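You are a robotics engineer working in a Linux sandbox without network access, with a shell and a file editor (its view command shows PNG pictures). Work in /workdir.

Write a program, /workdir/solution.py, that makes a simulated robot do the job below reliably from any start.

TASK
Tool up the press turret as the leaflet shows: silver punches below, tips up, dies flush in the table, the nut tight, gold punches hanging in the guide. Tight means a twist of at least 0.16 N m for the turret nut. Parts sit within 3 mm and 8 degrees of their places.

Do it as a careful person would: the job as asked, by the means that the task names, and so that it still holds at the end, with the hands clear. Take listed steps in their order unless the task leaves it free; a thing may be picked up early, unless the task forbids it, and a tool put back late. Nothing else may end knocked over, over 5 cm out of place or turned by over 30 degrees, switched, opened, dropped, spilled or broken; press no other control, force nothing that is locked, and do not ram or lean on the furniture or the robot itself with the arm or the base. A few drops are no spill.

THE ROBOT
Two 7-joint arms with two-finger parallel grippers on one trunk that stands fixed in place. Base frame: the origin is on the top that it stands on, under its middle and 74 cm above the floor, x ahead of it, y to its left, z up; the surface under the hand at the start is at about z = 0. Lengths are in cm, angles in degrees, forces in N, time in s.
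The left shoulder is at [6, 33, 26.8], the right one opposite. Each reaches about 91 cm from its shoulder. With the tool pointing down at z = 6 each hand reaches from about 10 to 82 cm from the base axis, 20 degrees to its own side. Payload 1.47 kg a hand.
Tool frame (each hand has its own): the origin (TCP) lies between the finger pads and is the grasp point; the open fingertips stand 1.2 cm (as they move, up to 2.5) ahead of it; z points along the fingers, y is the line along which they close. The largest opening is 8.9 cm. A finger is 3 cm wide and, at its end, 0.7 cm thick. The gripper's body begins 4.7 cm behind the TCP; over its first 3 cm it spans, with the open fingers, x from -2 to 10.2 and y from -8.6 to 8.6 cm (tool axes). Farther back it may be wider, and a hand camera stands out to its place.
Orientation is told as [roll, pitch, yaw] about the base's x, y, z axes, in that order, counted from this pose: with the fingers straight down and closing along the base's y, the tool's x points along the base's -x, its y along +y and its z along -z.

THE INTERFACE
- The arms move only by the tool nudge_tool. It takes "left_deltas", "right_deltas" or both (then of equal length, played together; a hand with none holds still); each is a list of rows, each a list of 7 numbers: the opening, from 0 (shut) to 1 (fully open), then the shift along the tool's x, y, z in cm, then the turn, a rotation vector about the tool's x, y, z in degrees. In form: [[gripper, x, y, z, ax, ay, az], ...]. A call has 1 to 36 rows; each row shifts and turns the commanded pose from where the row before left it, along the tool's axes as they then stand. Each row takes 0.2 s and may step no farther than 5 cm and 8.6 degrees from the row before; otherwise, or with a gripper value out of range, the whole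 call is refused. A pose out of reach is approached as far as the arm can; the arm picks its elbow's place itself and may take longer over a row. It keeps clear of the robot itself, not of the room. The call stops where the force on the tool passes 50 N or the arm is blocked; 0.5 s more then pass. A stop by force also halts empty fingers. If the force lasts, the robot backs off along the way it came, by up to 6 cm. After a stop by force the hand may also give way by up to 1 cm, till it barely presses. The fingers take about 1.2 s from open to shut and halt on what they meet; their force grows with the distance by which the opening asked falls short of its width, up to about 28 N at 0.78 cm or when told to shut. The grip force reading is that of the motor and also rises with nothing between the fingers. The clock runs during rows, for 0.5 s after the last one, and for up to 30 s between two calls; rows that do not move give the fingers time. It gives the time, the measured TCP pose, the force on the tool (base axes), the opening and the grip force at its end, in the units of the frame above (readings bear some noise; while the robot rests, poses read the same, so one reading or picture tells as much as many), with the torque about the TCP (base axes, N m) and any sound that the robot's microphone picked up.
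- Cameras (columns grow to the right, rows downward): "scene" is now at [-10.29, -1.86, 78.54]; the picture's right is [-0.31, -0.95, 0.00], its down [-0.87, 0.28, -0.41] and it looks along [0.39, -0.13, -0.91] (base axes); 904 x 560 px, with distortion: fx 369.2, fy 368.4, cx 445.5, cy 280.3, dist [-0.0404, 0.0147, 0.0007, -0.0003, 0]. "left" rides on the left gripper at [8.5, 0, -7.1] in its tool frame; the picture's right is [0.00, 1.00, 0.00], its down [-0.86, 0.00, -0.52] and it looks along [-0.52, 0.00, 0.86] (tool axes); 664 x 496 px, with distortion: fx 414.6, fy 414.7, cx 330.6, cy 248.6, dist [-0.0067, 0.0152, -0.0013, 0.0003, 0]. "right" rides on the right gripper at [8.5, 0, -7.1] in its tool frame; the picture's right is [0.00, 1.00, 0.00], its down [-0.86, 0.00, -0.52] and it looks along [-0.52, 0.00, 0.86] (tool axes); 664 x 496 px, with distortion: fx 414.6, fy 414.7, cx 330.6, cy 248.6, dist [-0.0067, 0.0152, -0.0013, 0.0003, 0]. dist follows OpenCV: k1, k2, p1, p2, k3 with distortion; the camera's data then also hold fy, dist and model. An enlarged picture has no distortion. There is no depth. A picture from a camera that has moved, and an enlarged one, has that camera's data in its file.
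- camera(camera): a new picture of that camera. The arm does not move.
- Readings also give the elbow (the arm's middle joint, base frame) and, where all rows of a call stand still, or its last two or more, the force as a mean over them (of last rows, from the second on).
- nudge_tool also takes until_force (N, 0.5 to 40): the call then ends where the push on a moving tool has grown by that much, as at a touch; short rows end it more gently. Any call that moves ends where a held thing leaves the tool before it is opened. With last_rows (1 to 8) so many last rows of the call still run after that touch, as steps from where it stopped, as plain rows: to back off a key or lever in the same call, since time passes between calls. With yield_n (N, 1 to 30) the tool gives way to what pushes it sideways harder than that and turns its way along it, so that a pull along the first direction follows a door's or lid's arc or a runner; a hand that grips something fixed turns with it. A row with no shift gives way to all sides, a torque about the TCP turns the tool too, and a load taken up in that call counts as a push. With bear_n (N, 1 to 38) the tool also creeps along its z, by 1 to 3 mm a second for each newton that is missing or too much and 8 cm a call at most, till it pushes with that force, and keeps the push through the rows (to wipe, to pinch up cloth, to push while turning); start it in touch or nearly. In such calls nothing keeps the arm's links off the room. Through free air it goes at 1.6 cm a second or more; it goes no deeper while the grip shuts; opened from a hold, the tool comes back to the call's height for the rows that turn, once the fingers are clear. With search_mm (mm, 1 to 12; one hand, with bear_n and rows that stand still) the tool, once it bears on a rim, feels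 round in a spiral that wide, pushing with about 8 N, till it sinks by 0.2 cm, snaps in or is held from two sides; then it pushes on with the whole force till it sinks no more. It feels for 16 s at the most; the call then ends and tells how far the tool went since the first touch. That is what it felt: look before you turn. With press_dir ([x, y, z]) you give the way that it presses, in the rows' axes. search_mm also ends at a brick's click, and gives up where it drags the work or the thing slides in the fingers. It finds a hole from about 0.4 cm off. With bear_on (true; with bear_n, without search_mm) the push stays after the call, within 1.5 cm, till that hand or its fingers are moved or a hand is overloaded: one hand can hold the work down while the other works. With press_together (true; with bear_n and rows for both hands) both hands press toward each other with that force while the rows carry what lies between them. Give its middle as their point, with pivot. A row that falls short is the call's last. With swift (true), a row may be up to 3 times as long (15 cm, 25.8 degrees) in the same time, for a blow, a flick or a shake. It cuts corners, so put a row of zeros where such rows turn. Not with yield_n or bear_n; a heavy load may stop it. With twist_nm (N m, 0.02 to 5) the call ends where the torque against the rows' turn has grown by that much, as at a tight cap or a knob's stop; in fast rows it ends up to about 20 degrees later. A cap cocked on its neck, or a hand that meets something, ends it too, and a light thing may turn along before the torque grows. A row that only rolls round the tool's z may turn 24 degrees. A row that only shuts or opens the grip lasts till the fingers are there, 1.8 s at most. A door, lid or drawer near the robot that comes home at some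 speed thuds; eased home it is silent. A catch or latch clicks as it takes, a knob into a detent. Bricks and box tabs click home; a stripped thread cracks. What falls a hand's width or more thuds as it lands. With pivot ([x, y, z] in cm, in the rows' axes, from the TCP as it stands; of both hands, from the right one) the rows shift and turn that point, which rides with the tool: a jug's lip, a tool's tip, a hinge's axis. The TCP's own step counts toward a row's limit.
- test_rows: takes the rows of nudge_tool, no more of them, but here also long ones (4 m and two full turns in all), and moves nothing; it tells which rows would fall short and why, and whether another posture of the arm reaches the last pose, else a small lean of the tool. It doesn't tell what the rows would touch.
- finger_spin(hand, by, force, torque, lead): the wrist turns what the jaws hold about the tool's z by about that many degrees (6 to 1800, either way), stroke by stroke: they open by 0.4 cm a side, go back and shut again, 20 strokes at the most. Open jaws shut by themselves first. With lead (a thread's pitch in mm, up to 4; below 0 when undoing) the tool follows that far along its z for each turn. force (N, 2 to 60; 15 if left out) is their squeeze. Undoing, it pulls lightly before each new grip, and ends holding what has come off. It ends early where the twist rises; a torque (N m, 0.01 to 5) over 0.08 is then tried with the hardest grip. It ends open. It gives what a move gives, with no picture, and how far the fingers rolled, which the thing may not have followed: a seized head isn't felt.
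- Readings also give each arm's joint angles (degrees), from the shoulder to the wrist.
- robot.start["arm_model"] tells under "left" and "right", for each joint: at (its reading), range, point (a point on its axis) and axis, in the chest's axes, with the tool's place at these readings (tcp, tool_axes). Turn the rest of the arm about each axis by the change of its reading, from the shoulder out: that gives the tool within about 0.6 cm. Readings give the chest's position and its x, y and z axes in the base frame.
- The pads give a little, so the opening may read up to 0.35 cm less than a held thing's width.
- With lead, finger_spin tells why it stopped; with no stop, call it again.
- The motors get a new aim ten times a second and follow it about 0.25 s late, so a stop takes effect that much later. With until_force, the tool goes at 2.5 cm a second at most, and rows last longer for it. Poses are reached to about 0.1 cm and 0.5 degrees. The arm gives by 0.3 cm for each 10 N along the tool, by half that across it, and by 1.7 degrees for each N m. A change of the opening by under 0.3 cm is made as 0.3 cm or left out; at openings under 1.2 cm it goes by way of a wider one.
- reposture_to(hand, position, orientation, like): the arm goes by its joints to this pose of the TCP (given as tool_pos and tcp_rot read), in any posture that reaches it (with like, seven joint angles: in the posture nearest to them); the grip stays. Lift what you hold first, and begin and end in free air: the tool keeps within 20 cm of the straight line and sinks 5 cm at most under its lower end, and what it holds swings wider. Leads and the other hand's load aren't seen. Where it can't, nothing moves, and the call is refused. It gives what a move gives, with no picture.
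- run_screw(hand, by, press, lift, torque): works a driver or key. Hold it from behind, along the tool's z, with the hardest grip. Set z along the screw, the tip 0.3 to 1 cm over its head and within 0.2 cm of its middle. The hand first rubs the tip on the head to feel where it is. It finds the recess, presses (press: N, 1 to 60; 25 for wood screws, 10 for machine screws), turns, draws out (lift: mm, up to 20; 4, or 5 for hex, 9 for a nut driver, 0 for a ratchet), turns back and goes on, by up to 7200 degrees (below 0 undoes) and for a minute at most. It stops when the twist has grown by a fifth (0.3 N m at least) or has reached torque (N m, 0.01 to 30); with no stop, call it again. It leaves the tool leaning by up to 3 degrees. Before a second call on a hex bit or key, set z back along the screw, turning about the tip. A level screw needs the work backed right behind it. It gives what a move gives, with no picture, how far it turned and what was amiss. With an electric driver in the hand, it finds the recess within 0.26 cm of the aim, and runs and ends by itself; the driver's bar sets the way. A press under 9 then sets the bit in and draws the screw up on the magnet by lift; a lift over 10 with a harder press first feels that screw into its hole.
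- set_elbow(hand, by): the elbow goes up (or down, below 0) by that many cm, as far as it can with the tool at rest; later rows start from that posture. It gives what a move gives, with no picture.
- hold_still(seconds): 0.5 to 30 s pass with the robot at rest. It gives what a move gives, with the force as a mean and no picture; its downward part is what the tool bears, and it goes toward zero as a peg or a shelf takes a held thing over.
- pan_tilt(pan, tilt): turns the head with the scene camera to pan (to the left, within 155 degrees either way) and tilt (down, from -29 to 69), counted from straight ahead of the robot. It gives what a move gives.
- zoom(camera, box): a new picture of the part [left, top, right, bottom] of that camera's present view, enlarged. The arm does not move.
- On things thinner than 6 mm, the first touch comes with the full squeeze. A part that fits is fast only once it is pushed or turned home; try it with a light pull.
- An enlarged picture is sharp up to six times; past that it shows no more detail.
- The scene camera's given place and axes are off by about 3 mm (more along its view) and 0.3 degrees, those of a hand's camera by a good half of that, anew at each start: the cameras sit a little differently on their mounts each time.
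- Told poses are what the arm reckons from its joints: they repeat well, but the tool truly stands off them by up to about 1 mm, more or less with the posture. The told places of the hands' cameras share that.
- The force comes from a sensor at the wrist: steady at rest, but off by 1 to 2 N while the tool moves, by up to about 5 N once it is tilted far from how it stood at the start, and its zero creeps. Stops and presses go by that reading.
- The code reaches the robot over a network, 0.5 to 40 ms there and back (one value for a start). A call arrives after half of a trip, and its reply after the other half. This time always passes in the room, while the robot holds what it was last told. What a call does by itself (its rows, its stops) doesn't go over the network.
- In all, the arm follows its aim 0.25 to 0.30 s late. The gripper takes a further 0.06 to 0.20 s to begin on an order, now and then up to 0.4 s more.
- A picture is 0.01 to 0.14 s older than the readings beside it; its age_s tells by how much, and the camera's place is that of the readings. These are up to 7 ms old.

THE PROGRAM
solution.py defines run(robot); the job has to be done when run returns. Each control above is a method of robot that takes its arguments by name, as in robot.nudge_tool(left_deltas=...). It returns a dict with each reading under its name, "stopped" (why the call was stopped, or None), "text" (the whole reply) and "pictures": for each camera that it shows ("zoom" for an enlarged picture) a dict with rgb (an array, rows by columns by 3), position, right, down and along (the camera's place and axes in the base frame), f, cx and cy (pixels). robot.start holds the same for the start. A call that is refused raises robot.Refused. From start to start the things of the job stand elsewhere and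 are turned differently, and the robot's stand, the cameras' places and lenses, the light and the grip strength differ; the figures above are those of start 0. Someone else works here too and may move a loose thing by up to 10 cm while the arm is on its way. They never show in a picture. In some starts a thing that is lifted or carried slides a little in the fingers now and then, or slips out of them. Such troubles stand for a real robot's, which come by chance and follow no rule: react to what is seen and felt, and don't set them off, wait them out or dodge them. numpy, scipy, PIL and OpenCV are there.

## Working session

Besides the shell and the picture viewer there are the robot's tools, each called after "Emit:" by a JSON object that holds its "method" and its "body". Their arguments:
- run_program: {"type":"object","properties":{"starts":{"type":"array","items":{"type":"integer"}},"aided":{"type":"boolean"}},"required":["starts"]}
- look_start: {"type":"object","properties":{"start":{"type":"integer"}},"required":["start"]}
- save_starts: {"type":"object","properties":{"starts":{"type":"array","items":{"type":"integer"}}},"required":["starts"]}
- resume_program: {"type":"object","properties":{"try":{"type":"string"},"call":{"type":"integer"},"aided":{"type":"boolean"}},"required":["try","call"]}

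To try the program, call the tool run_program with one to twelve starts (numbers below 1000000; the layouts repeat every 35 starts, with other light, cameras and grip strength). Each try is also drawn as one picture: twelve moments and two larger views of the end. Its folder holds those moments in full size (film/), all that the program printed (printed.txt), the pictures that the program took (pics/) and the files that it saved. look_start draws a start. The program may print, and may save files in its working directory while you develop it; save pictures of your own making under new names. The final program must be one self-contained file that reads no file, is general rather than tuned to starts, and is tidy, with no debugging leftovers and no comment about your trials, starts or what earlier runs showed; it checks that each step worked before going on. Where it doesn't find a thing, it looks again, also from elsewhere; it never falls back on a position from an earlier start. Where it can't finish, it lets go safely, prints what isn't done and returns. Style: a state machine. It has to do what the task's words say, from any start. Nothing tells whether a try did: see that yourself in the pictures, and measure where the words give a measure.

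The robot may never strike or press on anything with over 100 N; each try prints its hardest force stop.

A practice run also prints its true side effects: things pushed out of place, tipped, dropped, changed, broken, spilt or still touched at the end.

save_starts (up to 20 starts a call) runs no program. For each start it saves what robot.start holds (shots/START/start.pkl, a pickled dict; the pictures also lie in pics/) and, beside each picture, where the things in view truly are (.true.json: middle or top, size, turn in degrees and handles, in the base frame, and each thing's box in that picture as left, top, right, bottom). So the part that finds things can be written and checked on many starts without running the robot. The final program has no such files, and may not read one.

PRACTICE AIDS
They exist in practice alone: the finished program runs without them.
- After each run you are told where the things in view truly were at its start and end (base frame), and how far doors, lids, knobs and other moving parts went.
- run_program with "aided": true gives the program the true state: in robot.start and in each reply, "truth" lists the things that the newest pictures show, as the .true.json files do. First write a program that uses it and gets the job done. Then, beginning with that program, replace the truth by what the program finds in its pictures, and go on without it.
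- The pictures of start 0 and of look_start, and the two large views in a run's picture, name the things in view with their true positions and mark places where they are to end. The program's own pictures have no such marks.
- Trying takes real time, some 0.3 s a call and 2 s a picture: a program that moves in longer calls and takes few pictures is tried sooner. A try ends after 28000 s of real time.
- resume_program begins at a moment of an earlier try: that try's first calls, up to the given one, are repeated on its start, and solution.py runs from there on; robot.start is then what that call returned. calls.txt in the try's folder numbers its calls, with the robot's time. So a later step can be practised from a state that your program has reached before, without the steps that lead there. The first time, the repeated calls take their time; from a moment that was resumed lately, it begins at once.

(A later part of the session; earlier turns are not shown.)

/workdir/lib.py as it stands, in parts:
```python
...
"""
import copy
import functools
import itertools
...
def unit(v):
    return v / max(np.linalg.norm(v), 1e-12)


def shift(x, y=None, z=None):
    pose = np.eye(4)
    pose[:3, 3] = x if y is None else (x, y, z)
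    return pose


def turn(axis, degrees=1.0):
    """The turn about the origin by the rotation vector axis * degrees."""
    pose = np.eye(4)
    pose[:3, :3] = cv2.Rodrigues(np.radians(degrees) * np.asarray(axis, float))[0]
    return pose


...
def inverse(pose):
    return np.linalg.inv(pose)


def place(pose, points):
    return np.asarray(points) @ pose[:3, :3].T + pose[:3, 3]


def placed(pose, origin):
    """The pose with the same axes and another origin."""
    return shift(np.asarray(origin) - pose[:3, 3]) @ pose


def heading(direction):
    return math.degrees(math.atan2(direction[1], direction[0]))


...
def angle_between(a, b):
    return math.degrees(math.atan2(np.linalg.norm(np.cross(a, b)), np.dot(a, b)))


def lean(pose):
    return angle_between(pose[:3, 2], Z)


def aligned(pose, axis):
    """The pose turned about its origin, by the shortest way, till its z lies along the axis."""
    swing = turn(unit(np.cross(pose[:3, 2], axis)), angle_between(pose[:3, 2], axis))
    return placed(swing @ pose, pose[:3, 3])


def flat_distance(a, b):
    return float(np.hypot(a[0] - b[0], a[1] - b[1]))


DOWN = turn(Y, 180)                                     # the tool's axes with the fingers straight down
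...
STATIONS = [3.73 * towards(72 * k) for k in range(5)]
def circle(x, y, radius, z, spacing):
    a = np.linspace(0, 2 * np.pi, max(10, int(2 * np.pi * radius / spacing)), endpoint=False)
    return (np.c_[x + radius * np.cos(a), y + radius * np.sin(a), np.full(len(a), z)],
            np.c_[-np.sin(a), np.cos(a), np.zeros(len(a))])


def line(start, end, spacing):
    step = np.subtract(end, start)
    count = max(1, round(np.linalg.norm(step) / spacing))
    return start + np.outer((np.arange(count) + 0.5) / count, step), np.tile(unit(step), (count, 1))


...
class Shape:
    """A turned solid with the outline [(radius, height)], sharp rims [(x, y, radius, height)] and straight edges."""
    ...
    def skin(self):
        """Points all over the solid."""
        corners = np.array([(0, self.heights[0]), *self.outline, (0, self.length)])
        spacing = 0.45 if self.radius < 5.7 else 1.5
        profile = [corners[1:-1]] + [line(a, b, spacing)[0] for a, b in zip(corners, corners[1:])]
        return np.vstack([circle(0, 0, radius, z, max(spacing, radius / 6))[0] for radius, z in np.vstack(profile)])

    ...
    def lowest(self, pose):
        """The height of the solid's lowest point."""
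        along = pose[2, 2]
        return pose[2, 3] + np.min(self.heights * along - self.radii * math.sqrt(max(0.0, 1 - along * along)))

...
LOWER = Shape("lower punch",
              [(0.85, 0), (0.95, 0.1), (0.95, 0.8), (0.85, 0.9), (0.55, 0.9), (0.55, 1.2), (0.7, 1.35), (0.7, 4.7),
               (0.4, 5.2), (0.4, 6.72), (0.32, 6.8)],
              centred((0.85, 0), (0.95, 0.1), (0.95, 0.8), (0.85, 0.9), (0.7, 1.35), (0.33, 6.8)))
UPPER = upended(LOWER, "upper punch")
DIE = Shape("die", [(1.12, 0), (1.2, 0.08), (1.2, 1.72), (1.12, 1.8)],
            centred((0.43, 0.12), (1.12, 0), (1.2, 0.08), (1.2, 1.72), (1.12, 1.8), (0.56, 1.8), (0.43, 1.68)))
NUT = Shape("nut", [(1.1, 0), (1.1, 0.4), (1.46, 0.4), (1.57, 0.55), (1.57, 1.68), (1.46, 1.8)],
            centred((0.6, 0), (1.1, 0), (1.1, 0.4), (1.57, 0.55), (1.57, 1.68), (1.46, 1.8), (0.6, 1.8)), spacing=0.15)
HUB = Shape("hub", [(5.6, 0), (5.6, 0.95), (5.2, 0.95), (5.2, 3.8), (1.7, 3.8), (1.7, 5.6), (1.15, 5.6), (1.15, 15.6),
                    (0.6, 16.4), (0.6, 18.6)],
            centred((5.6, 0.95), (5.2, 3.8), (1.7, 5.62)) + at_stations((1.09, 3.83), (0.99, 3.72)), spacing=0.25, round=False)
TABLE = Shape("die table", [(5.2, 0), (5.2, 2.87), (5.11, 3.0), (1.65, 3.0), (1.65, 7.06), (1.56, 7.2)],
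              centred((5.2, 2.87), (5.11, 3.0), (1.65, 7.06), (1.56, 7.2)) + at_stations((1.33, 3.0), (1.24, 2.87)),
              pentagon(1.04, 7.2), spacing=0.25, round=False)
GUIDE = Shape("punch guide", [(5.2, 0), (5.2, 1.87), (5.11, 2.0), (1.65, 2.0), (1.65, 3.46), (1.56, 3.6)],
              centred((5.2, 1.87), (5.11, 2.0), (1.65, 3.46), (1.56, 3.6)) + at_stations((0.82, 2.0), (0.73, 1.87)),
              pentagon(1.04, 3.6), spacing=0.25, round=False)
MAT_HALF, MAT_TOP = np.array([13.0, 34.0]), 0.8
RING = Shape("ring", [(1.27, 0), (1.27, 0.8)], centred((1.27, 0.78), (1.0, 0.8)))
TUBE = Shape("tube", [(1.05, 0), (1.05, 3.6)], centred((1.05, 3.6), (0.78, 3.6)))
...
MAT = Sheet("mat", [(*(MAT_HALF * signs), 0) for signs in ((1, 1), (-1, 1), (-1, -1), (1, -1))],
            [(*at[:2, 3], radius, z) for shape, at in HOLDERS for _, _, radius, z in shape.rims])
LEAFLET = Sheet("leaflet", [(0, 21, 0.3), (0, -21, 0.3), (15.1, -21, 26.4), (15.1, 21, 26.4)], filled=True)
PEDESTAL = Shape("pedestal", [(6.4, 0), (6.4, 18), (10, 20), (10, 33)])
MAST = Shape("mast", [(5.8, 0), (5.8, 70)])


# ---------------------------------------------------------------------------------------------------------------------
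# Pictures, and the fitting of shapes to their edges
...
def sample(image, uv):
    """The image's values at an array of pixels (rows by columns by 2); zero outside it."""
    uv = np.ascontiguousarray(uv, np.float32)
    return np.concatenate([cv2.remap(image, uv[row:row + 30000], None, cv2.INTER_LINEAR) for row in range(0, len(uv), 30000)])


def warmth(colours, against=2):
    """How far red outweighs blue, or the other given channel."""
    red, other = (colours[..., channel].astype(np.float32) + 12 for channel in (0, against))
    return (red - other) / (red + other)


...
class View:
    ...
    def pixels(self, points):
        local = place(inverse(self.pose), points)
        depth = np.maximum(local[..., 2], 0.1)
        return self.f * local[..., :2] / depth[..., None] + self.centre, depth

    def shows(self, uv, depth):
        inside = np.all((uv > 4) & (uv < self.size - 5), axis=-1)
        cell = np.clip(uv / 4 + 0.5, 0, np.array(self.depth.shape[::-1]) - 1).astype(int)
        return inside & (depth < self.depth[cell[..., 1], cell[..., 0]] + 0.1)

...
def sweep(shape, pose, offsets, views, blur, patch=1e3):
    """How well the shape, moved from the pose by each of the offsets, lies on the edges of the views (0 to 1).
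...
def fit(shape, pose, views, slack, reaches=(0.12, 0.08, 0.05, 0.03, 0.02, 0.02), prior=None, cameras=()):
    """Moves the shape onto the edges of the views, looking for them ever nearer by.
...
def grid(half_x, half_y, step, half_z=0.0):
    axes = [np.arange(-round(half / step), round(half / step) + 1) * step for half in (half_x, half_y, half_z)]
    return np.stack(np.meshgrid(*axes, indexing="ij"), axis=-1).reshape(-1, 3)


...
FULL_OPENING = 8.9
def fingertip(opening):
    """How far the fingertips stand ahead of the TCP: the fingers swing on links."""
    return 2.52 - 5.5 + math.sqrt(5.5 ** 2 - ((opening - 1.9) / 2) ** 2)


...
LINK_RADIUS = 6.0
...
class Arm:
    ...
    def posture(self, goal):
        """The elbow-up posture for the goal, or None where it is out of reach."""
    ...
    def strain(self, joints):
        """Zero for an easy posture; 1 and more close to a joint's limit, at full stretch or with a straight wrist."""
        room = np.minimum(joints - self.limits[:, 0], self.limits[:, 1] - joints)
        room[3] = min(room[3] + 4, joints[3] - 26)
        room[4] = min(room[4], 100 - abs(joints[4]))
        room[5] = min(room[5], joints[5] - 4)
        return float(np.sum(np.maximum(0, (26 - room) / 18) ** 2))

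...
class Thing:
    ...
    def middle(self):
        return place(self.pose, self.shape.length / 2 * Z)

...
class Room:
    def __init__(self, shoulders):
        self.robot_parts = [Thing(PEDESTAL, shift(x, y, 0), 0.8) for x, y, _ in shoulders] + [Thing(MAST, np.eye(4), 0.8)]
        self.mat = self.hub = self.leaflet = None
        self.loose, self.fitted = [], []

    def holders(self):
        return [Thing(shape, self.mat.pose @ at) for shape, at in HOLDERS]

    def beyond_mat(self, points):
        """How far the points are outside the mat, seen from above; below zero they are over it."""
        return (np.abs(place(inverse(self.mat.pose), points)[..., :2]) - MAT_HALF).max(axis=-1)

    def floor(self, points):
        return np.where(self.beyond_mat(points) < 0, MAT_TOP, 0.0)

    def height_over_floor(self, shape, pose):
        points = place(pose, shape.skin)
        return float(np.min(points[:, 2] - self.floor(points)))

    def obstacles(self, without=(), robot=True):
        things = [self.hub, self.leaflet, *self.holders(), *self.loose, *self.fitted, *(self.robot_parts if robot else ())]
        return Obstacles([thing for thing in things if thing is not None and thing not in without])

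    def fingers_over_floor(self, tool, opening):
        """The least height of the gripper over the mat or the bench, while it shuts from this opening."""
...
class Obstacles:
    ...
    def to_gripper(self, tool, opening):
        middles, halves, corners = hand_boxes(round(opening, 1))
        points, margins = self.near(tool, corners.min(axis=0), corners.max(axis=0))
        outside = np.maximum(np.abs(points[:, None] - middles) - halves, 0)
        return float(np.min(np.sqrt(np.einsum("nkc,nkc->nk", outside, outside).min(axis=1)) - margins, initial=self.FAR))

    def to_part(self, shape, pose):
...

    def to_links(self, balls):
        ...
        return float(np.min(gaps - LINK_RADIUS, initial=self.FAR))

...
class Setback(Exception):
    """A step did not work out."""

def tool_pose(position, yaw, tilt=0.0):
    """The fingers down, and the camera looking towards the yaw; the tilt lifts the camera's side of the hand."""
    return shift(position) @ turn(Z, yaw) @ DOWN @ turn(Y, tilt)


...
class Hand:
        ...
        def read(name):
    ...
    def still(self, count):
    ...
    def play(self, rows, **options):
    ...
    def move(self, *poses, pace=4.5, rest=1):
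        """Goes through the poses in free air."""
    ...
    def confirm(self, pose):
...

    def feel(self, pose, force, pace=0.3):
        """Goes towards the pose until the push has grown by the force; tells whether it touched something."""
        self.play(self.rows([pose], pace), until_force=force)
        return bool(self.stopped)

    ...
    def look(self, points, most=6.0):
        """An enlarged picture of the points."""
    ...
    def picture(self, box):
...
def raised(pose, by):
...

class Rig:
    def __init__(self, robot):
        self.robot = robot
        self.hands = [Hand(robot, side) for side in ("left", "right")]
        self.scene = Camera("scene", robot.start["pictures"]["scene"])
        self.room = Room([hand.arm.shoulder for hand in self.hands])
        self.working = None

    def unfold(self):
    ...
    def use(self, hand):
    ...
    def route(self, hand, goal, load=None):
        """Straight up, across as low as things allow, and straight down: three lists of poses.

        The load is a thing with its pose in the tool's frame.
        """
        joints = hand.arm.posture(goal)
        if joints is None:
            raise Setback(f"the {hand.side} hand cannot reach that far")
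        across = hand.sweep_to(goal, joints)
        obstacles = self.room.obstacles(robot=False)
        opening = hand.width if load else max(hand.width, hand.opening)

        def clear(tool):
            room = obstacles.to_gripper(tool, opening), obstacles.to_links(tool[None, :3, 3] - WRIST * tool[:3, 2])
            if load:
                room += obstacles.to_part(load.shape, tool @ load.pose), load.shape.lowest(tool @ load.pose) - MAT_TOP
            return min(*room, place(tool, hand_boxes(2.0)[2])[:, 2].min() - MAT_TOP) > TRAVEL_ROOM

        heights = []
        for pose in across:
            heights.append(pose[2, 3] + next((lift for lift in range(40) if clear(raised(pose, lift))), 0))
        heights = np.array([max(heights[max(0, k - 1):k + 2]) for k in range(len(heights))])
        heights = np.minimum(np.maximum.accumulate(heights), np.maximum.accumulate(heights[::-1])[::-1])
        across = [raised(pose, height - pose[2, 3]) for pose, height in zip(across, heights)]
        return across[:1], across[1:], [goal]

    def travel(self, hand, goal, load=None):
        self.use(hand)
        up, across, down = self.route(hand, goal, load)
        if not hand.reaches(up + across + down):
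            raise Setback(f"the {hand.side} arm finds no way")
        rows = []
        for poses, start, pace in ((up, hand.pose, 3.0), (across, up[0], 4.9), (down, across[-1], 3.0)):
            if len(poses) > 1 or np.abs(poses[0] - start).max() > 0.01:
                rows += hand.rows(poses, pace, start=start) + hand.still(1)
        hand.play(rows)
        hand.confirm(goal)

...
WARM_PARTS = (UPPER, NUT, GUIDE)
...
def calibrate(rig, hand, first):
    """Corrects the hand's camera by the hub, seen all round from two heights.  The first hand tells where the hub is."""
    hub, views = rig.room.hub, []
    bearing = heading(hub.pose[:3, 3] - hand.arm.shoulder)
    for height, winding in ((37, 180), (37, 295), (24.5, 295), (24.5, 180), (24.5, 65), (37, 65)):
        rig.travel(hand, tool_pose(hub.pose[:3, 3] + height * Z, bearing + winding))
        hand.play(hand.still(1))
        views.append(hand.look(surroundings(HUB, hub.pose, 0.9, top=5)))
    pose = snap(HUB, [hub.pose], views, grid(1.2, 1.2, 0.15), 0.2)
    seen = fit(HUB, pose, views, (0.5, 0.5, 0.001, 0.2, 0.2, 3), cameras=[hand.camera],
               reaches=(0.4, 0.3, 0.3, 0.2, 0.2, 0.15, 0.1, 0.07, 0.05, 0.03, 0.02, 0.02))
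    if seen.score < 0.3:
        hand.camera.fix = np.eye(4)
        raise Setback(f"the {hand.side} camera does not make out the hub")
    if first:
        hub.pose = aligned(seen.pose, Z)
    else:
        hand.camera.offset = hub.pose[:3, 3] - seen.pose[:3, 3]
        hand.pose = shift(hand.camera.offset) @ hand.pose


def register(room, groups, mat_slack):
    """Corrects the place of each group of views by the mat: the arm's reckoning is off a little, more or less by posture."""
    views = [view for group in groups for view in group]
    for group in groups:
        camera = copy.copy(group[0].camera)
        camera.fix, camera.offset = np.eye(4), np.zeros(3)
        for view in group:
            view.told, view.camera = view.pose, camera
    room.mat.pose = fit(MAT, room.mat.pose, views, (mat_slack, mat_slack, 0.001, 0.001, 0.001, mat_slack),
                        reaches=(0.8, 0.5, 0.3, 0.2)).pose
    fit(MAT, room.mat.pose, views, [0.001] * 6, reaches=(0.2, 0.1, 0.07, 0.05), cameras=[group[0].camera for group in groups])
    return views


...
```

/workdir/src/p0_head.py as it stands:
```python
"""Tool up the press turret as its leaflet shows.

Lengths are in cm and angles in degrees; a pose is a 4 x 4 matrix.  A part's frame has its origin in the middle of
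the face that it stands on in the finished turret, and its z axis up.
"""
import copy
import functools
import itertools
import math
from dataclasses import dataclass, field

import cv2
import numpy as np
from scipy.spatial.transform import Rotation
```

```bash
cd /workdir && cp -r src bak/src_02 && python3 - <<'E'
s=open('src/p2_shapes.py').read()
s=s.replace('MAST = Shape("mast", [(5.8, 0), (5.8, 70)])\n','''MAST = Shape("mast", [(5.8, 0), (5.8, 70)])
HEAP = Shape("heap of cloth", [(0, 0), (0, 13)])
HEAP.skin = line((0, 0, 0), (0, 0, 13), 1.3)[0]
''')
open('src/p2_shapes.py','w').write(s)

s=open('src/p5_room.py').read()
s=s.replace("self.loose, self.fitted = [], []","self.loose, self.fitted, self.heaps = [], [], []")
s=s.replace("""        things = [self.hub, self.leaflet, *self.holders(), *self.loose, *self.fitted, *(self.robot_parts if robot else ())]
""","""        things = [self.hub, self.leaflet, *self.holders(), *self.heaps, *self.loose, *self.fitted]
        things += self.robot_parts if robot else []
""")
open('src/p5_room.py','w').write(s)

s=open('src/p7_rig.py').read()
old=s[s.index("    def travel("):]
new='''    def travel(self, hand, goal, load=None, onward=()):
        """Takes the hand to the goal, provided that the arm can go on from there through the onward poses."""
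        self.use(hand)
        up, across, down = self.route(hand, goal, load)
        if not hand.reaches([*up, *across, *down, *onward]):
            raise NoWay(f"the {hand.side} arm finds no way")
        rows = []
        for poses, start, pace in ((up, hand.pose, 3.0), (across, up[0], 4.9), (down, across[-1], 3.0)):
            if len(poses) > 1 or np.abs(poses[0] - start).max() > 0.01:
                rows += hand.rows(poses, pace, start=start) + hand.still(1)
        hand.play(rows + hand.still(1))
        hand.confirm(goal)

    def effort(self, hand, pose, obstacles):
        """How unwelcome the arm's posture is for this pose of the tool."""
        joints = hand.arm.posture(pose)
        if joints is None:
            return math.inf
        balls = hand.arm.balls(joints)
        room = min(obstacles.to_links(balls), balls[:, 2].min() - LINK_RADIUS - MAT_TOP)
        return hand.arm.strain(joints) + crowding(room - 0.5) + np.abs(joints - hand.joints).max() / 600

    def aim(self, point, yaws, slope, distance):
        """Brings a hand's camera to look at the point, at this slope from the vertical and towards one of the yaws."""
        mount, obstacles, options = self.hands[0].mount, self.room.obstacles(), []
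        for hand, yaw in itertools.product(self.hands, yaws):
            pose = tool_pose(np.zeros(3), yaw, angle_between(mount[:3, 2], Z) - slope)
            pose = placed(pose, point - place(pose @ mount, distance * Z))
            effort = self.effort(hand, pose, obstacles) + crowding(obstacles.to_gripper(pose, FULL_OPENING) - 1.5)
            options.append((effort + 0.5 * (hand is not self.working), hand, pose))
        for _, hand, pose in easiest(options)[:6]:
            hand.opening = FULL_OPENING
            with contextlib.suppress(NoWay):
                self.travel(hand, pose)
                return hand
        return None

    def look_down(self, point):
        """Pictures from straight above the point, which together fill a hand camera's view."""
        hand = self.aim(point, range(0, 360, 30), 0, 41)
        corners = itertools.product((0, 0.48), repeat=2) if hand else ()
        return [hand.picture(hand.camera.size * np.array([corner, np.add(corner, 0.52)])) for corner in corners]

    def look_round(self, point, radius, slope=18, distance=36):
        """Close pictures of what is within the radius of the point, from three sides."""
        views = []
        for side in (0, 120, 240):
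            hand = self.aim(point, range(side - 40, side + 41, 20), slope, distance)
            if hand:
                views.append(hand.look(point + radius * np.vstack([np.eye(3), -np.eye(3)])))
        return views


'''
s=s.replace(old,new)
s=s.replace('''            raise Setback(f"the {hand.side} hand cannot reach that far")''','''            raise NoWay(f"the {hand.side} hand cannot reach that far")''')
s=s.replace('''class Rig:''','''def crowding(gap):
    """How unwelcome a gap is: not at all from 1.5 cm on, and beyond measure under 2 mm."""
    return math.inf if gap < 0.2 else max(0.0, 1.5 - gap) ** 2 / (gap + 0.1)


def easiest(options):
    """Those of the options (effort, ...) that can be done, the easiest first."""
    return sorted((option for option in options if option[0] < 25), key=lambda option: option[0])


class Rig:''')
open('src/p7_rig.py','w').write(s)

s=open('src/p6_hand.py').read()
s=s.replace('''def tool_pose(''','''class NoWay(Setback):
    """The arm cannot get to a pose; it has not moved."""


def tool_pose(''',1)
s=s.replace('''    def feel(self''','''    def settle(self, pose, point):
        """Goes to the pose, and corrects for the joints' friction till this point of the tool is level with its aim."""
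        for _ in range(4):
            self.move(pose, pace=1.0)
            if flat_distance(place(pose, point), place(self.pose, point)) < 0.03:
                break

    def feel(self''')
open('src/p6_hand.py','w').write(s)
s=open('src/p0_head.py').read().replace("import copy\n","import contextlib\nimport copy\n"); open('src/p0_head.py','w').write(s)

s=open('src/p8_find.py').read()
s=s.replace("        hand.play(hand.still(1))\n","")
old=s[s.index("def register("):]
new='''def survey(rig, attempt):
    """Pictures of the whole work area from above; each attempt takes them from other places."""
    room, side = rig.room, (-1) ** attempt
    stops = [(1.5 - side * (7.5 + 2 * min(attempt, 3)) * (-1) ** k, y + 3 * (attempt % 3), 0)
             for k, y in enumerate((33, 20, 7, -7, -20, -34))]
    if rig.working and rig.working.pose[1, 3] < room.mat.pose[1, 3]:
        stops.reverse()
    groups = [group for group in (rig.look_down(place(room.mat.pose, stop)) for stop in stops) if group]
    if len(groups) < 3:
        raise Setback("the hands do not get over the mat")
    views = register(room, groups)
    room.leaflet.pose = fit(LEAFLET, room.leaflet.pose, views, (0.7, 0.7, 0.01, 0.01, 0.01, 1), reaches=(0.6, 0.4, 0.2, 0.1)).pose
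    places = floor_places(room, 2.5)
    places = places[room.beyond_mat(places) > 3]
    room.heaps = [Thing(HEAP, shift(spot), 1.5) for spot in places[looks_at(views, places + 3 * Z)[1] < blue_of(room, views)]]
    return views


def register(room, groups):
    """Fits the mat, and corrects the place of each group of views by it: an arm's reckoning varies with its posture."""
    views = [view for group in groups for view in group]
    for group in groups:
        camera = copy.copy(group[0].camera)
        camera.fix, camera.offset = np.eye(4), np.zeros(3)
        for view in group:
            view.told, view.camera = view.pose, camera
    room.mat.pose = fit(MAT, room.mat.pose, views, (1, 1, 0.001, 0.001, 0.001, 1), reaches=(0.8, 0.5, 0.3, 0.2)).pose
    fit(MAT, room.mat.pose, views, [0.001] * 6, reaches=(0.2, 0.1, 0.07, 0.05), cameras=[group[0].camera for group in groups])
    return views


def resting(shape, tilt, yaw):
    """The shape leaning by the tilt towards the yaw, with its middle over the origin and its lowest point at z = 0."""
    pose = turn(Z, yaw) @ turn(Y, tilt) @ shift(0, 0, -shape.length / 2)
    return raised(pose, -shape.lowest(pose))


def ways_to_rest(shape, upright):
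    """Groups of poses in which a part may be found: upright, or else in any other way."""
    if not shape.round:
        tilt, yaws = (0, [0]) if upright else (9, range(0, 360, 90))
        return [[resting(shape, tilt, yaw) @ turn(Z, spin) for yaw in yaws for spin in range(0, 72, 12)]]
    leanings = {0: 360} if upright else {LOWER: {92: 10, 180: 360}, UPPER: {88: 10, 180: 360}, DIE: {28: 45, 90: 20},
                                         NUT: {25: 45, 90: 20, 155: 45, 180: 360}}[shape]
    return [[resting(shape, tilt, yaw) for yaw in range(0, 360, step)] for tilt, step in leanings.items()]


def showing(views, point, margin):
    """Those of the views that hold the point or come within the margin of it."""
    def near(view):
        uv, depth = view.pixels(point)
        return np.all(np.abs(uv - view.size / 2) < view.size / 2 + margin * view.f / depth)
    return [view for view in views if near(view)]


def looks_at(views, points):
    """The median of what the views that show the points tell of their looks."""
    looks = np.full((len(views), len(points), 3), np.nan, np.float32)
    for view, told in zip(views, looks):
        uv, depth = view.pixels(points)
        shown = view.shows(uv, depth)
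        told[shown] = sample(view.looks, uv[:, None])[shown, 0]
    return np.sort(looks, axis=0)[np.isfinite(looks[..., 0]).sum(axis=0) // 2 % len(views), np.arange(len(points))].T


def blue_of(room, views):
    """The hue below which a place is as blue as the mat."""
    return np.nanmedian(looks_at(views, place(room.mat.pose, grid(*(MAT_HALF - 2), 2.0)))[2]) + 0.1


def floor_places(room, step):
    places = place(room.mat.pose, grid(*(MAT_HALF + (20, 22)), step))
    places[:, 2] = room.floor(places)
    return places


def likely_places(room, views, shape, height, step, upright):
    """The free places on the floor over which, at this height, the views show something of the part's colour."""
    places = floor_places(room, step)
    busy, warmest, coldest = looks_at(views, places + height * Z)
    steely = (coldest > blue_of(room, views)) | (upright & (room.beyond_mat(places) < 2))
    places = places[(busy > 0.35) & (warmest > 0.1 if shape in WARM_PARTS else steely)]
    behind = place(inverse(room.leaflet.pose), places)
    places = places[(behind[:, 0] < 0) | (np.abs(behind[:, 1]) > 22 + 0.5 * behind[:, 0])]
    for thing in (room.hub, *room.loose, *room.holders(), *room.robot_parts):
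        places = places[thing.gap(places + 0.4 * Z) > min(0.7 * shape.radius, 0.35 * height) * (shape is not UPPER)]
    edge = places[np.abs(room.beyond_mat(places)) < 2.5] * (1, 1, 0) + MAT_TOP / 2 * Z
    held = [holder.pose[:3, 3] for holder in room.holders() if (holder.shape, shape) in ((RING, LOWER), (TUBE, UPPER))]
    return np.vstack([places, edge, *(held if upright else ())])


def has_its_colour(thing, views):
    shape, colours = thing.shape, [np.zeros((0, 3))]
    inside = np.vstack([circle(0, 0, 0.6 * np.interp(z, shape.heights, shape.radii), z, 1.0)[0]
                        for z in np.linspace(0.3, shape.length - 0.3, 8)]) if shape.round else circle(0, 0, 2.1, 2.0, 0.5)[0]
    for view in views:
        uv, depth = view.pixels(place(thing.pose, inside))
        colours.append(sample(view.rgb, uv[:, None])[view.shows(uv, depth), 0])
    colours = np.vstack(colours)
    return len(colours) > 0 and (np.percentile(warmth(colours), 75) > 0.12) == (shape in WARM_PARTS) and (
        np.median(warmth(colours, against=1)) > 0.17) == (shape is GUIDE)


def likeness(shape, seen):
    """A steel part must show its tip or its bore as well, as the holders have rims like its own."""
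    return math.sqrt(seen.score * min(seen.core, 1.3 * seen.score)) if shape in (LOWER, DIE) else seen.score


def sightings(shape, poses, places, views, count, sharpness):
    """(likeness, thing) for the likeliest among these poses and places of a part."""
    if not len(places):
        return
    scores = np.array([sweep(shape, pose, places, views, 0.15 if shape.round else 0.22, 8 if len(poses) == 1 else 16)
                       for pose in poses])
    for _ in range(count):
        which, where = np.unravel_index(scores.argmax(), scores.shape)
        alike = np.array([angle_between(pose[:3, 2], poses[which][:3, 2]) < 40 for pose in poses])
        scores[alike[:, None] & (np.linalg.norm(places[:, :2] - places[where, :2], axis=1) < 1.2)] = -1
        thing, tilting = Thing(shape, shift(places[where]) @ poses[which], 0.15), 1 if len(poses) == 1 else 8
        seen = fit(shape, thing.pose, showing(views, thing.middle, 4), (0.3, 0.3, 0.3, tilting, tilting, 6),
                   reaches=(0.2, 0.15, 0.1, 0.08, sharpness, sharpness))
        thing.pose = seen.pose
        if has_its_colour(thing, views):
            yield likeness(shape, seen), thing


def overlap(one, other):
    heart = one.shape.skin[::3] * (0.6, 0.6, 0.9) + 0.05 * one.shape.length * Z
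    return bool(np.any(other.gap(place(one.pose, heart)) == 0))


def can_be(room, thing):
    """Whether the thing rests on the floor, in a place that no other thing takes."""
    return -0.35 < room.height_over_floor(thing.shape, thing.pose) < 0.9 and not any(
        overlap(thing, other) or overlap(other, thing) for other in (room.hub, *room.loose))


def examine(rig, point, shapes):
    """Looks closely at what is round the point; gives the part of one of these shapes that is there, if any."""
    room, views, found = rig.room, rig.look_round(point, 6.0), []
    places = point * (1, 1, 0) + grid(2.4, 2.4, 0.3)
    places = np.vstack([places + height * Z for height in (0, MAT_TOP / 2, MAT_TOP)])
    for shape in shapes if len(views) > 1 else ():
        for poses in ways_to_rest(shape, True) + ways_to_rest(shape, False):
            found += sightings(shape, poses, places, views, 3 if len(poses) > 1 else 1, 0.07)
    score, thing = max((seen for seen in found if can_be(room, seen[1])), key=lambda seen: seen[0], default=(0, None))
    return thing if score > 0.42 else None


def spot_parts(rig, views, wanted):
    """Adds to the room's loose things till they are as many as wanted {shape: count}, or no more are to be seen."""
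    room = rig.room

    def missing():
        return collections.Counter(wanted) - collections.Counter(thing.shape for thing in room.loose)

    for upright, sure, doubtful in ((True, 0.44, 0.36), (False, math.inf, 0.2)):
        found, examined = [], []
        for shape, count in missing().items():
            for poses in ways_to_rest(shape, upright):
                height = 1.8 * Thing(shape, poses[0]).middle[2] if shape.round else 2.5
                places = likely_places(room, views, shape, height, 0.3 if shape.round else 0.45, upright)
                found += sightings(shape, poses, places, views, count + (6 if shape.round else 1), 0.05)
        for score, thing in sorted(found, key=lambda seen: -seen[0]):
            if thing.shape not in missing() or any(overlap(thing, other) for other in room.loose):
                continue
            if score > sure and can_be(room, thing):
                room.loose.append(thing)
            elif score > doubtful and len(examined) < 8 and all(flat_distance(thing.middle, point) > 2 for point in examined):
                examined.append(thing.middle)
                room.loose += filter(None, [examine(rig, thing.middle, missing())])
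    return missing()


'''
s=s.replace(old,new); open('src/p8_find.py','w').write(s)
s=open('src/p0_head.py').read().replace("import contextlib\n","import collections\nimport contextlib\n"); open('src/p0_head.py','w').write(s)
E
cat > src/p9_plan.py <<'E'
# ---------------------------------------------------------------------------------------------------------------------
# Planning: how to take a part, and how to bring it to its seat or, for a better grip, to a free place
# ---------------------------------------------------------------------------------------------------------------------

@dataclass(eq=False)
class Kind:
    """Where the parts of one shape belong, and how they are held.  Heights count from a part's foot."""
    shape: Shape
    spots: list                                         # its places in the receiver's frame, seen from above
    receiver: Shape
    seat: float                                         # the height of its foot over the receiver's
    entry: float                                        # how far over its seat it meets the receiver
    width: float                                        # between the fingers
    band: tuple                                         # the stretch that has this width
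    sunk: float                                         # up to here the receiver is in the fingers' way
    depths: tuple                                       # how far down the fingers may reach, the best first
    slants: tuple                                       # the angles to the tool that suit the seat, the best first
    rights_itself: float = 0                            # from this lean it settles on its foot

    def drop(self, grip):
        """How far over its seat the part has to be let go from this grip (the tool's pose in its frame)."""
        tips = place(grip, [(x, 0, fingertip(self.width)) for x in (-1.5, 1.5)])
        return max(0.0, self.sunk + 0.12 - tips[:, 2].min())


MIDDLE = [np.zeros(3)]
LEAFLET_ORDER = [
    Kind(LOWER, STATIONS, HUB, 1.6, 2.2, 1.4, (1.35, 4.7), 2.2, (2.45, 1.5), (-25, -32, -18, -40)),
    Kind(TABLE, MIDDLE, HUB, 5.6, 13.0, 3.3, (3.0, 7.06), 3.0, (6.05, 5.3), (0,), 12),
    Kind(DIE, STATIONS, TABLE, 1.2, 1.8, 2.4, (0.08, 1.72), 1.8, (0.95, 0.3), (0, -8, 8), 25),
    Kind(GUIDE, MIDDLE, HUB, 12.8, 5.8, 3.3, (2.0, 3.46), 2.0, (2.25,), (0, -9, 9), 12),
    Kind(NUT, MIDDLE, HUB, 16.4, 2.2, 3.14, (0.55, 1.68), 0.0, (0.55, 0.2), (0,), 20),
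    Kind(UPPER, STATIONS, GUIDE, -3.9, 5.9, 1.9, (5.95, 6.75), 5.9, (5.98, 5.4, 4.85), (0, -15, 15, -30, 30, -40))]
KINDS = {kind.shape: kind for kind in LEAFLET_ORDER}
SPINS = [turn(Z, degrees) for degrees in range(0, 360, 15)]
MOST_DROP, MOST_TILT = 1.2, 62
RELEASE_GAP = 0.8                                       # by how much the fingers open to let go


@functools.lru_cache(maxsize=None)
def grips(kind, slant, depth):
    """Poses of the tool in the part's frame, the firmest first, with the fingers' corner that deep down on the part."""
    tip, options = fingertip(kind.width), []
    axis = np.outer(np.arange(kind.band[0] + 0.025, kind.band[1], 0.05), Z)
    grip = DOWN @ turn(Y, slant) @ shift(0, 0, -tip)
    grip = raised(grip, depth + 1.5 * abs(math.sin(math.radians(slant))))
    for sideways in np.arange(-2.4, 2.5, 0.15):
        x, _, z = place(inverse(shift(sideways, 0, 0) @ grip), axis).T
        touch = (np.abs(x) < 1.3) & (z < tip - 0.2 * abs(math.sin(math.radians(slant)))) & (z > tip - 3)
        if 0.05 * touch.sum() > 0.55:
            firmness = min(0.05 * touch.sum(), 2.0) - 0.3 * abs(x[touch].mean()) - 0.3 * max(0, z[touch].mean() - tip + 0.5)
            options.append((-firmness, shift(sideways, 0, 0) @ grip))
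    return [grip for _, grip in easiest(options)]


def levelled(thing):
    """The thing's pose, turned about its own axis till its y is level."""
    return placed(turn(Z, heading(thing.pose[:3, 2])) @ turn(Y, lean(thing.pose)), thing.pose[:3, 3])


def way_in(tool):
    """The direction from which the fingers come round a part: from above, but square to the line of their closing."""
    return unit(Z - tool[2, 1] * tool[:3, 1])


@dataclass
class Picking:
    thing: Thing
    hand: Hand
    tool: np.ndarray
    opening: float


class Planner:
    def __init__(self, rig):
        self.rig, self.room = rig, rig.room

    def with_postures(self, options, hands, obstacles, most):
        """Adds a hand and its effort to the options (effort, tool pose, ...), till each hand has enough of them."""
        found = []
        for hand in hands:
            reached = ((effort + self.rig.effort(hand, tool, obstacles), hand, tool, *rest) for effort, tool, *rest in easiest(options))
            found += itertools.islice((option for option in reached if option[0] < 25), most)
        return easiest(found)

    def pickings(self, thing, slant, depth):
        """(effort, picking) for the ways to take the thing with such a grip."""
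        kind, obstacles, options = KINDS[thing.shape], self.room.obstacles(without=[thing]), []
        for spin in SPINS:
            tools = [levelled(thing) @ spin @ grip for grip in grips(kind, slant, depth)]
            if not tools or angle_between(tools[0][:3, 2], -Z) > MOST_TILT or abs(tools[0][2, 1]) > 0.2:
                continue
            tool = next((tool for tool in tools if self.room.fingers_over_floor(tool, kind.width + 1.2) > 0.15), None)
            if tool is not None:
                options.append(min(((crowding(obstacles.to_gripper(tool, kind.width + gap)) + extra + 3 * abs(tool[2, 1]),
                                     tool, kind.width + gap) for gap, extra in ((2.0, 0), (1.1, 0.5))), key=lambda option: option[0]))
        return [(effort + 0.5 * (hand is not self.rig.working), Picking(thing, hand, tool, opening))
                for effort, hand, tool, opening in self.with_postures(options, self.rig.hands, obstacles, 10)]

    def receiver(self, kind):
        return next(thing for thing in (self.room.hub, *self.room.fitted) if thing.shape is kind.receiver)

    def free_spots(self, kind):
        pose = self.receiver(kind).pose
        return [spot for spot in kind.spots if not any(
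            thing.shape is kind.shape and flat_distance(thing.middle, place(pose, spot)) < 1.5 for thing in self.room.fitted)]

    def seatings(self, kind, grip, hands):
        """(effort, hand, tool pose, seat in the receiver's frame) for the ways to seat a part that is held with this grip."""
        if kind.drop(grip) > MOST_DROP:
            return []
        obstacles, options = self.room.obstacles(), []
        for spot, spin in itertools.product(self.free_spots(kind), SPINS if kind.shape.round else
                                            [turn(Z, 72 * k) for k in range(5)]):
            seat = shift(spot + kind.seat * Z) @ spin
            tool = self.receiver(kind).pose @ seat @ shift(0, 0, kind.drop(grip)) @ grip
            options.append((crowding(obstacles.to_gripper(raised(tool, 0.5), kind.width + RELEASE_GAP)), tool, seat))
        return self.with_postures(options, hands, obstacles, 16)

    def free_places(self, without=()):
        """Places on the floor with room all round, the best first."""
        places = floor_places(self.room, 3.0)
        beyond = self.room.beyond_mat(places)
        places = places[(beyond < -3.5) | ((beyond > 4) & (beyond < 9) & (np.abs(places[:, 0] - self.room.mat.pose[0, 3]) < 10))]
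        points = self.room.obstacles(without).points[::3, :2]
        room = np.array([np.linalg.norm(points - spot[:2], axis=1).min() for spot in places])
        merit = np.minimum(room, 9) - 2 * (places[:, 2] < MAT_TOP) - 0.04 * np.abs(places[:, 1])
        return [places[k] for k in np.argsort(-merit) if room[k] > 3]

    def settings(self, kind, grip, hand, tilts, without=()):
        """Yields (tool pose, the part's pose) for ways to set a held part down, leaning by one of the tilts."""
        obstacles = self.room.obstacles(without)
        for spot in self.free_places(without)[:14]:
            options = []
            for tilt, spin in itertools.product(tilts, SPINS[::2]):
                pose = shift(spot) @ spin @ resting(kind.shape, tilt, 0)
                pose = min((pose @ roll for roll in ([np.eye(4)] if tilt == 0 else levelling(grip))), key=lambda p: (p @ grip)[2, 2])
                tool = pose @ grip
                if angle_between(tool[:3, 2], -Z) <= MOST_TILT + 4 and self.room.fingers_over_floor(tool, kind.width + 1.2) > 0.08:
                    gap = min(obstacles.to_gripper(tool, kind.width + 1.2), obstacles.to_part(kind.shape, pose) - 1)
                    options.append((crowding(gap - 0.5) + 0.02 * (tilt if tilt < 45 else 0), tool, pose))
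            for effort, _, tool, pose in self.with_postures(options, [hand], obstacles, 12):
                if effort < 4:
                    yield tool, pose

    def direct(self, things):
        """(effort, picking) for the ways to take one of these like things straight to a seat."""
        kind, options = KINDS[things[0].shape], []
        for rank, (depth, slant) in enumerate(itertools.product(kind.depths, kind.slants)):
            if options and options[0][0] < 0.7 * rank + 2.5 or not grips(kind, slant, depth):
                continue
            seatings = functools.cache(lambda hand: self.seatings(kind, grips(kind, slant, depth)[0], [hand]))
            if kind.drop(grips(kind, slant, depth)[0]) <= MOST_DROP and (kind.shape is not TABLE or rank == 0):
                options = easiest(options + [(effort + 0.7 * rank + 0.3 * seatings(picking.hand)[0][0], picking) for thing in things
                                             for effort, picking in self.pickings(thing, slant, depth) if seatings(picking.hand)])
        return options

    def any_pickings(self, thing):
        """(effort, picking) for the ways to take the thing with any grip, the more upright the hand the better."""
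        kind, options = KINDS[thing.shape], []
        for depth, slant in itertools.product(kind.depths, sorted({*kind.slants, *range(-120, 121, 15)})):
            options += [(effort + angle_between(picking.tool[:3, 2], -Z) / 40, picking)
                        for effort, picking in self.pickings(thing, slant, depth)[:2]]
        return easiest(options)

    def standing_tilts(self, kind):
        return sorted({0, kind.rights_itself / 2, kind.rights_itself}) if kind.shape is not UPPER else []

    def detours(self, thing, depth=2):
        """Yields (picking, tilts) for ways to put the thing down, leaning by one of the tilts, where it is better to take."""
        kind, options = KINDS[thing.shape], self.any_pickings(thing)
        for tilts in (self.standing_tilts(kind), [lying_tilt(kind)])[:depth]:
            for _, picking in options[:14]:
                if next(self.stagings(kind, inverse(levelled(thing)) @ picking.tool, picking.hand, tilts, [thing]), None):
                    yield picking, tilts

    def stagings(self, kind, grip, hand, tilts, without=()):
        """Yields those settings from which the part can be taken on to its seat."""
        loose = self.room.loose
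        for tool, pose in itertools.islice(self.settings(kind, grip, hand, tilts, without), 40):
            standing = lean(pose) < 45
            thing = Thing(kind.shape, placed(aligned(pose, Z), (*pose[:2, 3], self.room.floor(pose[:3, 3]))) if standing else pose)
            self.room.loose = [other for other in loose if other not in without]
            try:
                onward = self.direct([thing])
                good = onward and onward[0][0] < 12 or not standing and next(self.detours(thing, 1), None)
            finally:
                self.room.loose = loose
            if good:
                yield tool, pose


def lying_tilt(kind):
    return {LOWER: 94, UPPER: 86}.get(kind.shape, 90)


def levelling(grip):
    """The two turns of a part about its axis that bring the fingers' line of closing along its y."""
    return [turn(Z, degrees - heading(grip[:3, 1])) for degrees in (90, -90)]


E
./build.sh; python3 -c "
import lib
from lib import *
for k in LEAFLET_ORDER:
    for d in k.depths:
        print(k.shape.name,d,[(s,len(grips(k,s,d)),round(k.drop(grips(k,s,d)[0]),2) if grips(k,s,d) else None) for s in (*k.slants,60,90,120)])
"
```

```text
lower punch 2.45 [(-25, 19, 0.0), (-32, 19, 0.0), (-18, 19, 0.0), (-40, 20, 0.0), (60, 17, 0.0), (90, 15, 0.0), (120, 18, 0.0)]
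lower punch 1.5 [(-25, 21, np.float64(0.82)), (-32, 22, np.float64(0.82)), (-18, 21, np.float64(0.82)), (-40, 21, np.float64(0.82)), (60, 18, np.float64(0.82)), (90, 15, np.float64(0.82)), (120, 18, np.float64(0.82))]
die table 6.05 [(0, 17, 0.0), (60, 3, 0.0), (90, 15, 0.0), (120, 18, 0.0)]
die table 5.3 [(0, 17, 0.0), (60, 14, 0.0), (90, 15, 0.0), (120, 18, 0.0)]
die 0.95 [(0, 17, np.float64(0.97)), (-8, 7, np.float64(0.97)), (8, 7, np.float64(0.97)), (60, 0, None), (90, 15, np.float64(0.97)), (120, 18, np.float64(0.97))]
die 0.3 [(0, 17, np.float64(1.62)), (-8, 18, np.float64(1.62)), (8, 18, np.float64(1.62)), (60, 9, np.float64(1.62)), (90, 15, np.float64(1.62)), (120, 18, np.float64(1.62))]
punch guide 2.25 [(0, 17, 0.0), (-9, 17, 0.0), (9, 17, 0.0), (60, 6, 0.0), (90, 15, 0.0), (120, 18, 0.0)]
nut 0.55 [(0, 17, 0.0), (60, 4, 0.0), (90, 15, 0.0), (120, 18, 0.0)]
nut 0.2 [(0, 17, 0.0), (60, 11, 0.0), (90, 15, 0.0), (120, 17, 0.0)]
upper punch 5.98 [(0, 17, np.float64(0.04)), (-15, 2, np.float64(0.04)), (15, 2, np.float64(0.04)), (-30, 0, None), (30, 0, None), (-40, 0, None), (60, 0, None), (90, 0, None), (120, 18, np.float64(0.04))]
upper punch 5.4 [(0, 17, np.float64(0.62)), (-15, 17, np.float64(0.62)), (15, 17, np.float64(0.62)), (-30, 9, np.float64(0.62)), (30, 9, np.float64(0.62)), (-40, 8, np.float64(0.62)), (60, 8, np.float64(0.62)), (90, 15, np.float64(0.62)), (120, 16, np.float64(0.62))]
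upper punch 4.85 [(0, 17, np.float64(1.17)), (-15, 17, np.float64(1.17)), (15, 17, np.float64(1.17)), (-30, 18, np.float64(1.17)), (30, 18, np.float64(1.17)), (-40, 15, np.float64(1.17)), (60, 15, np.float64(1.17)), (90, 15, np.float64(1.17)), (120, 10, np.float64(1.17))]
```

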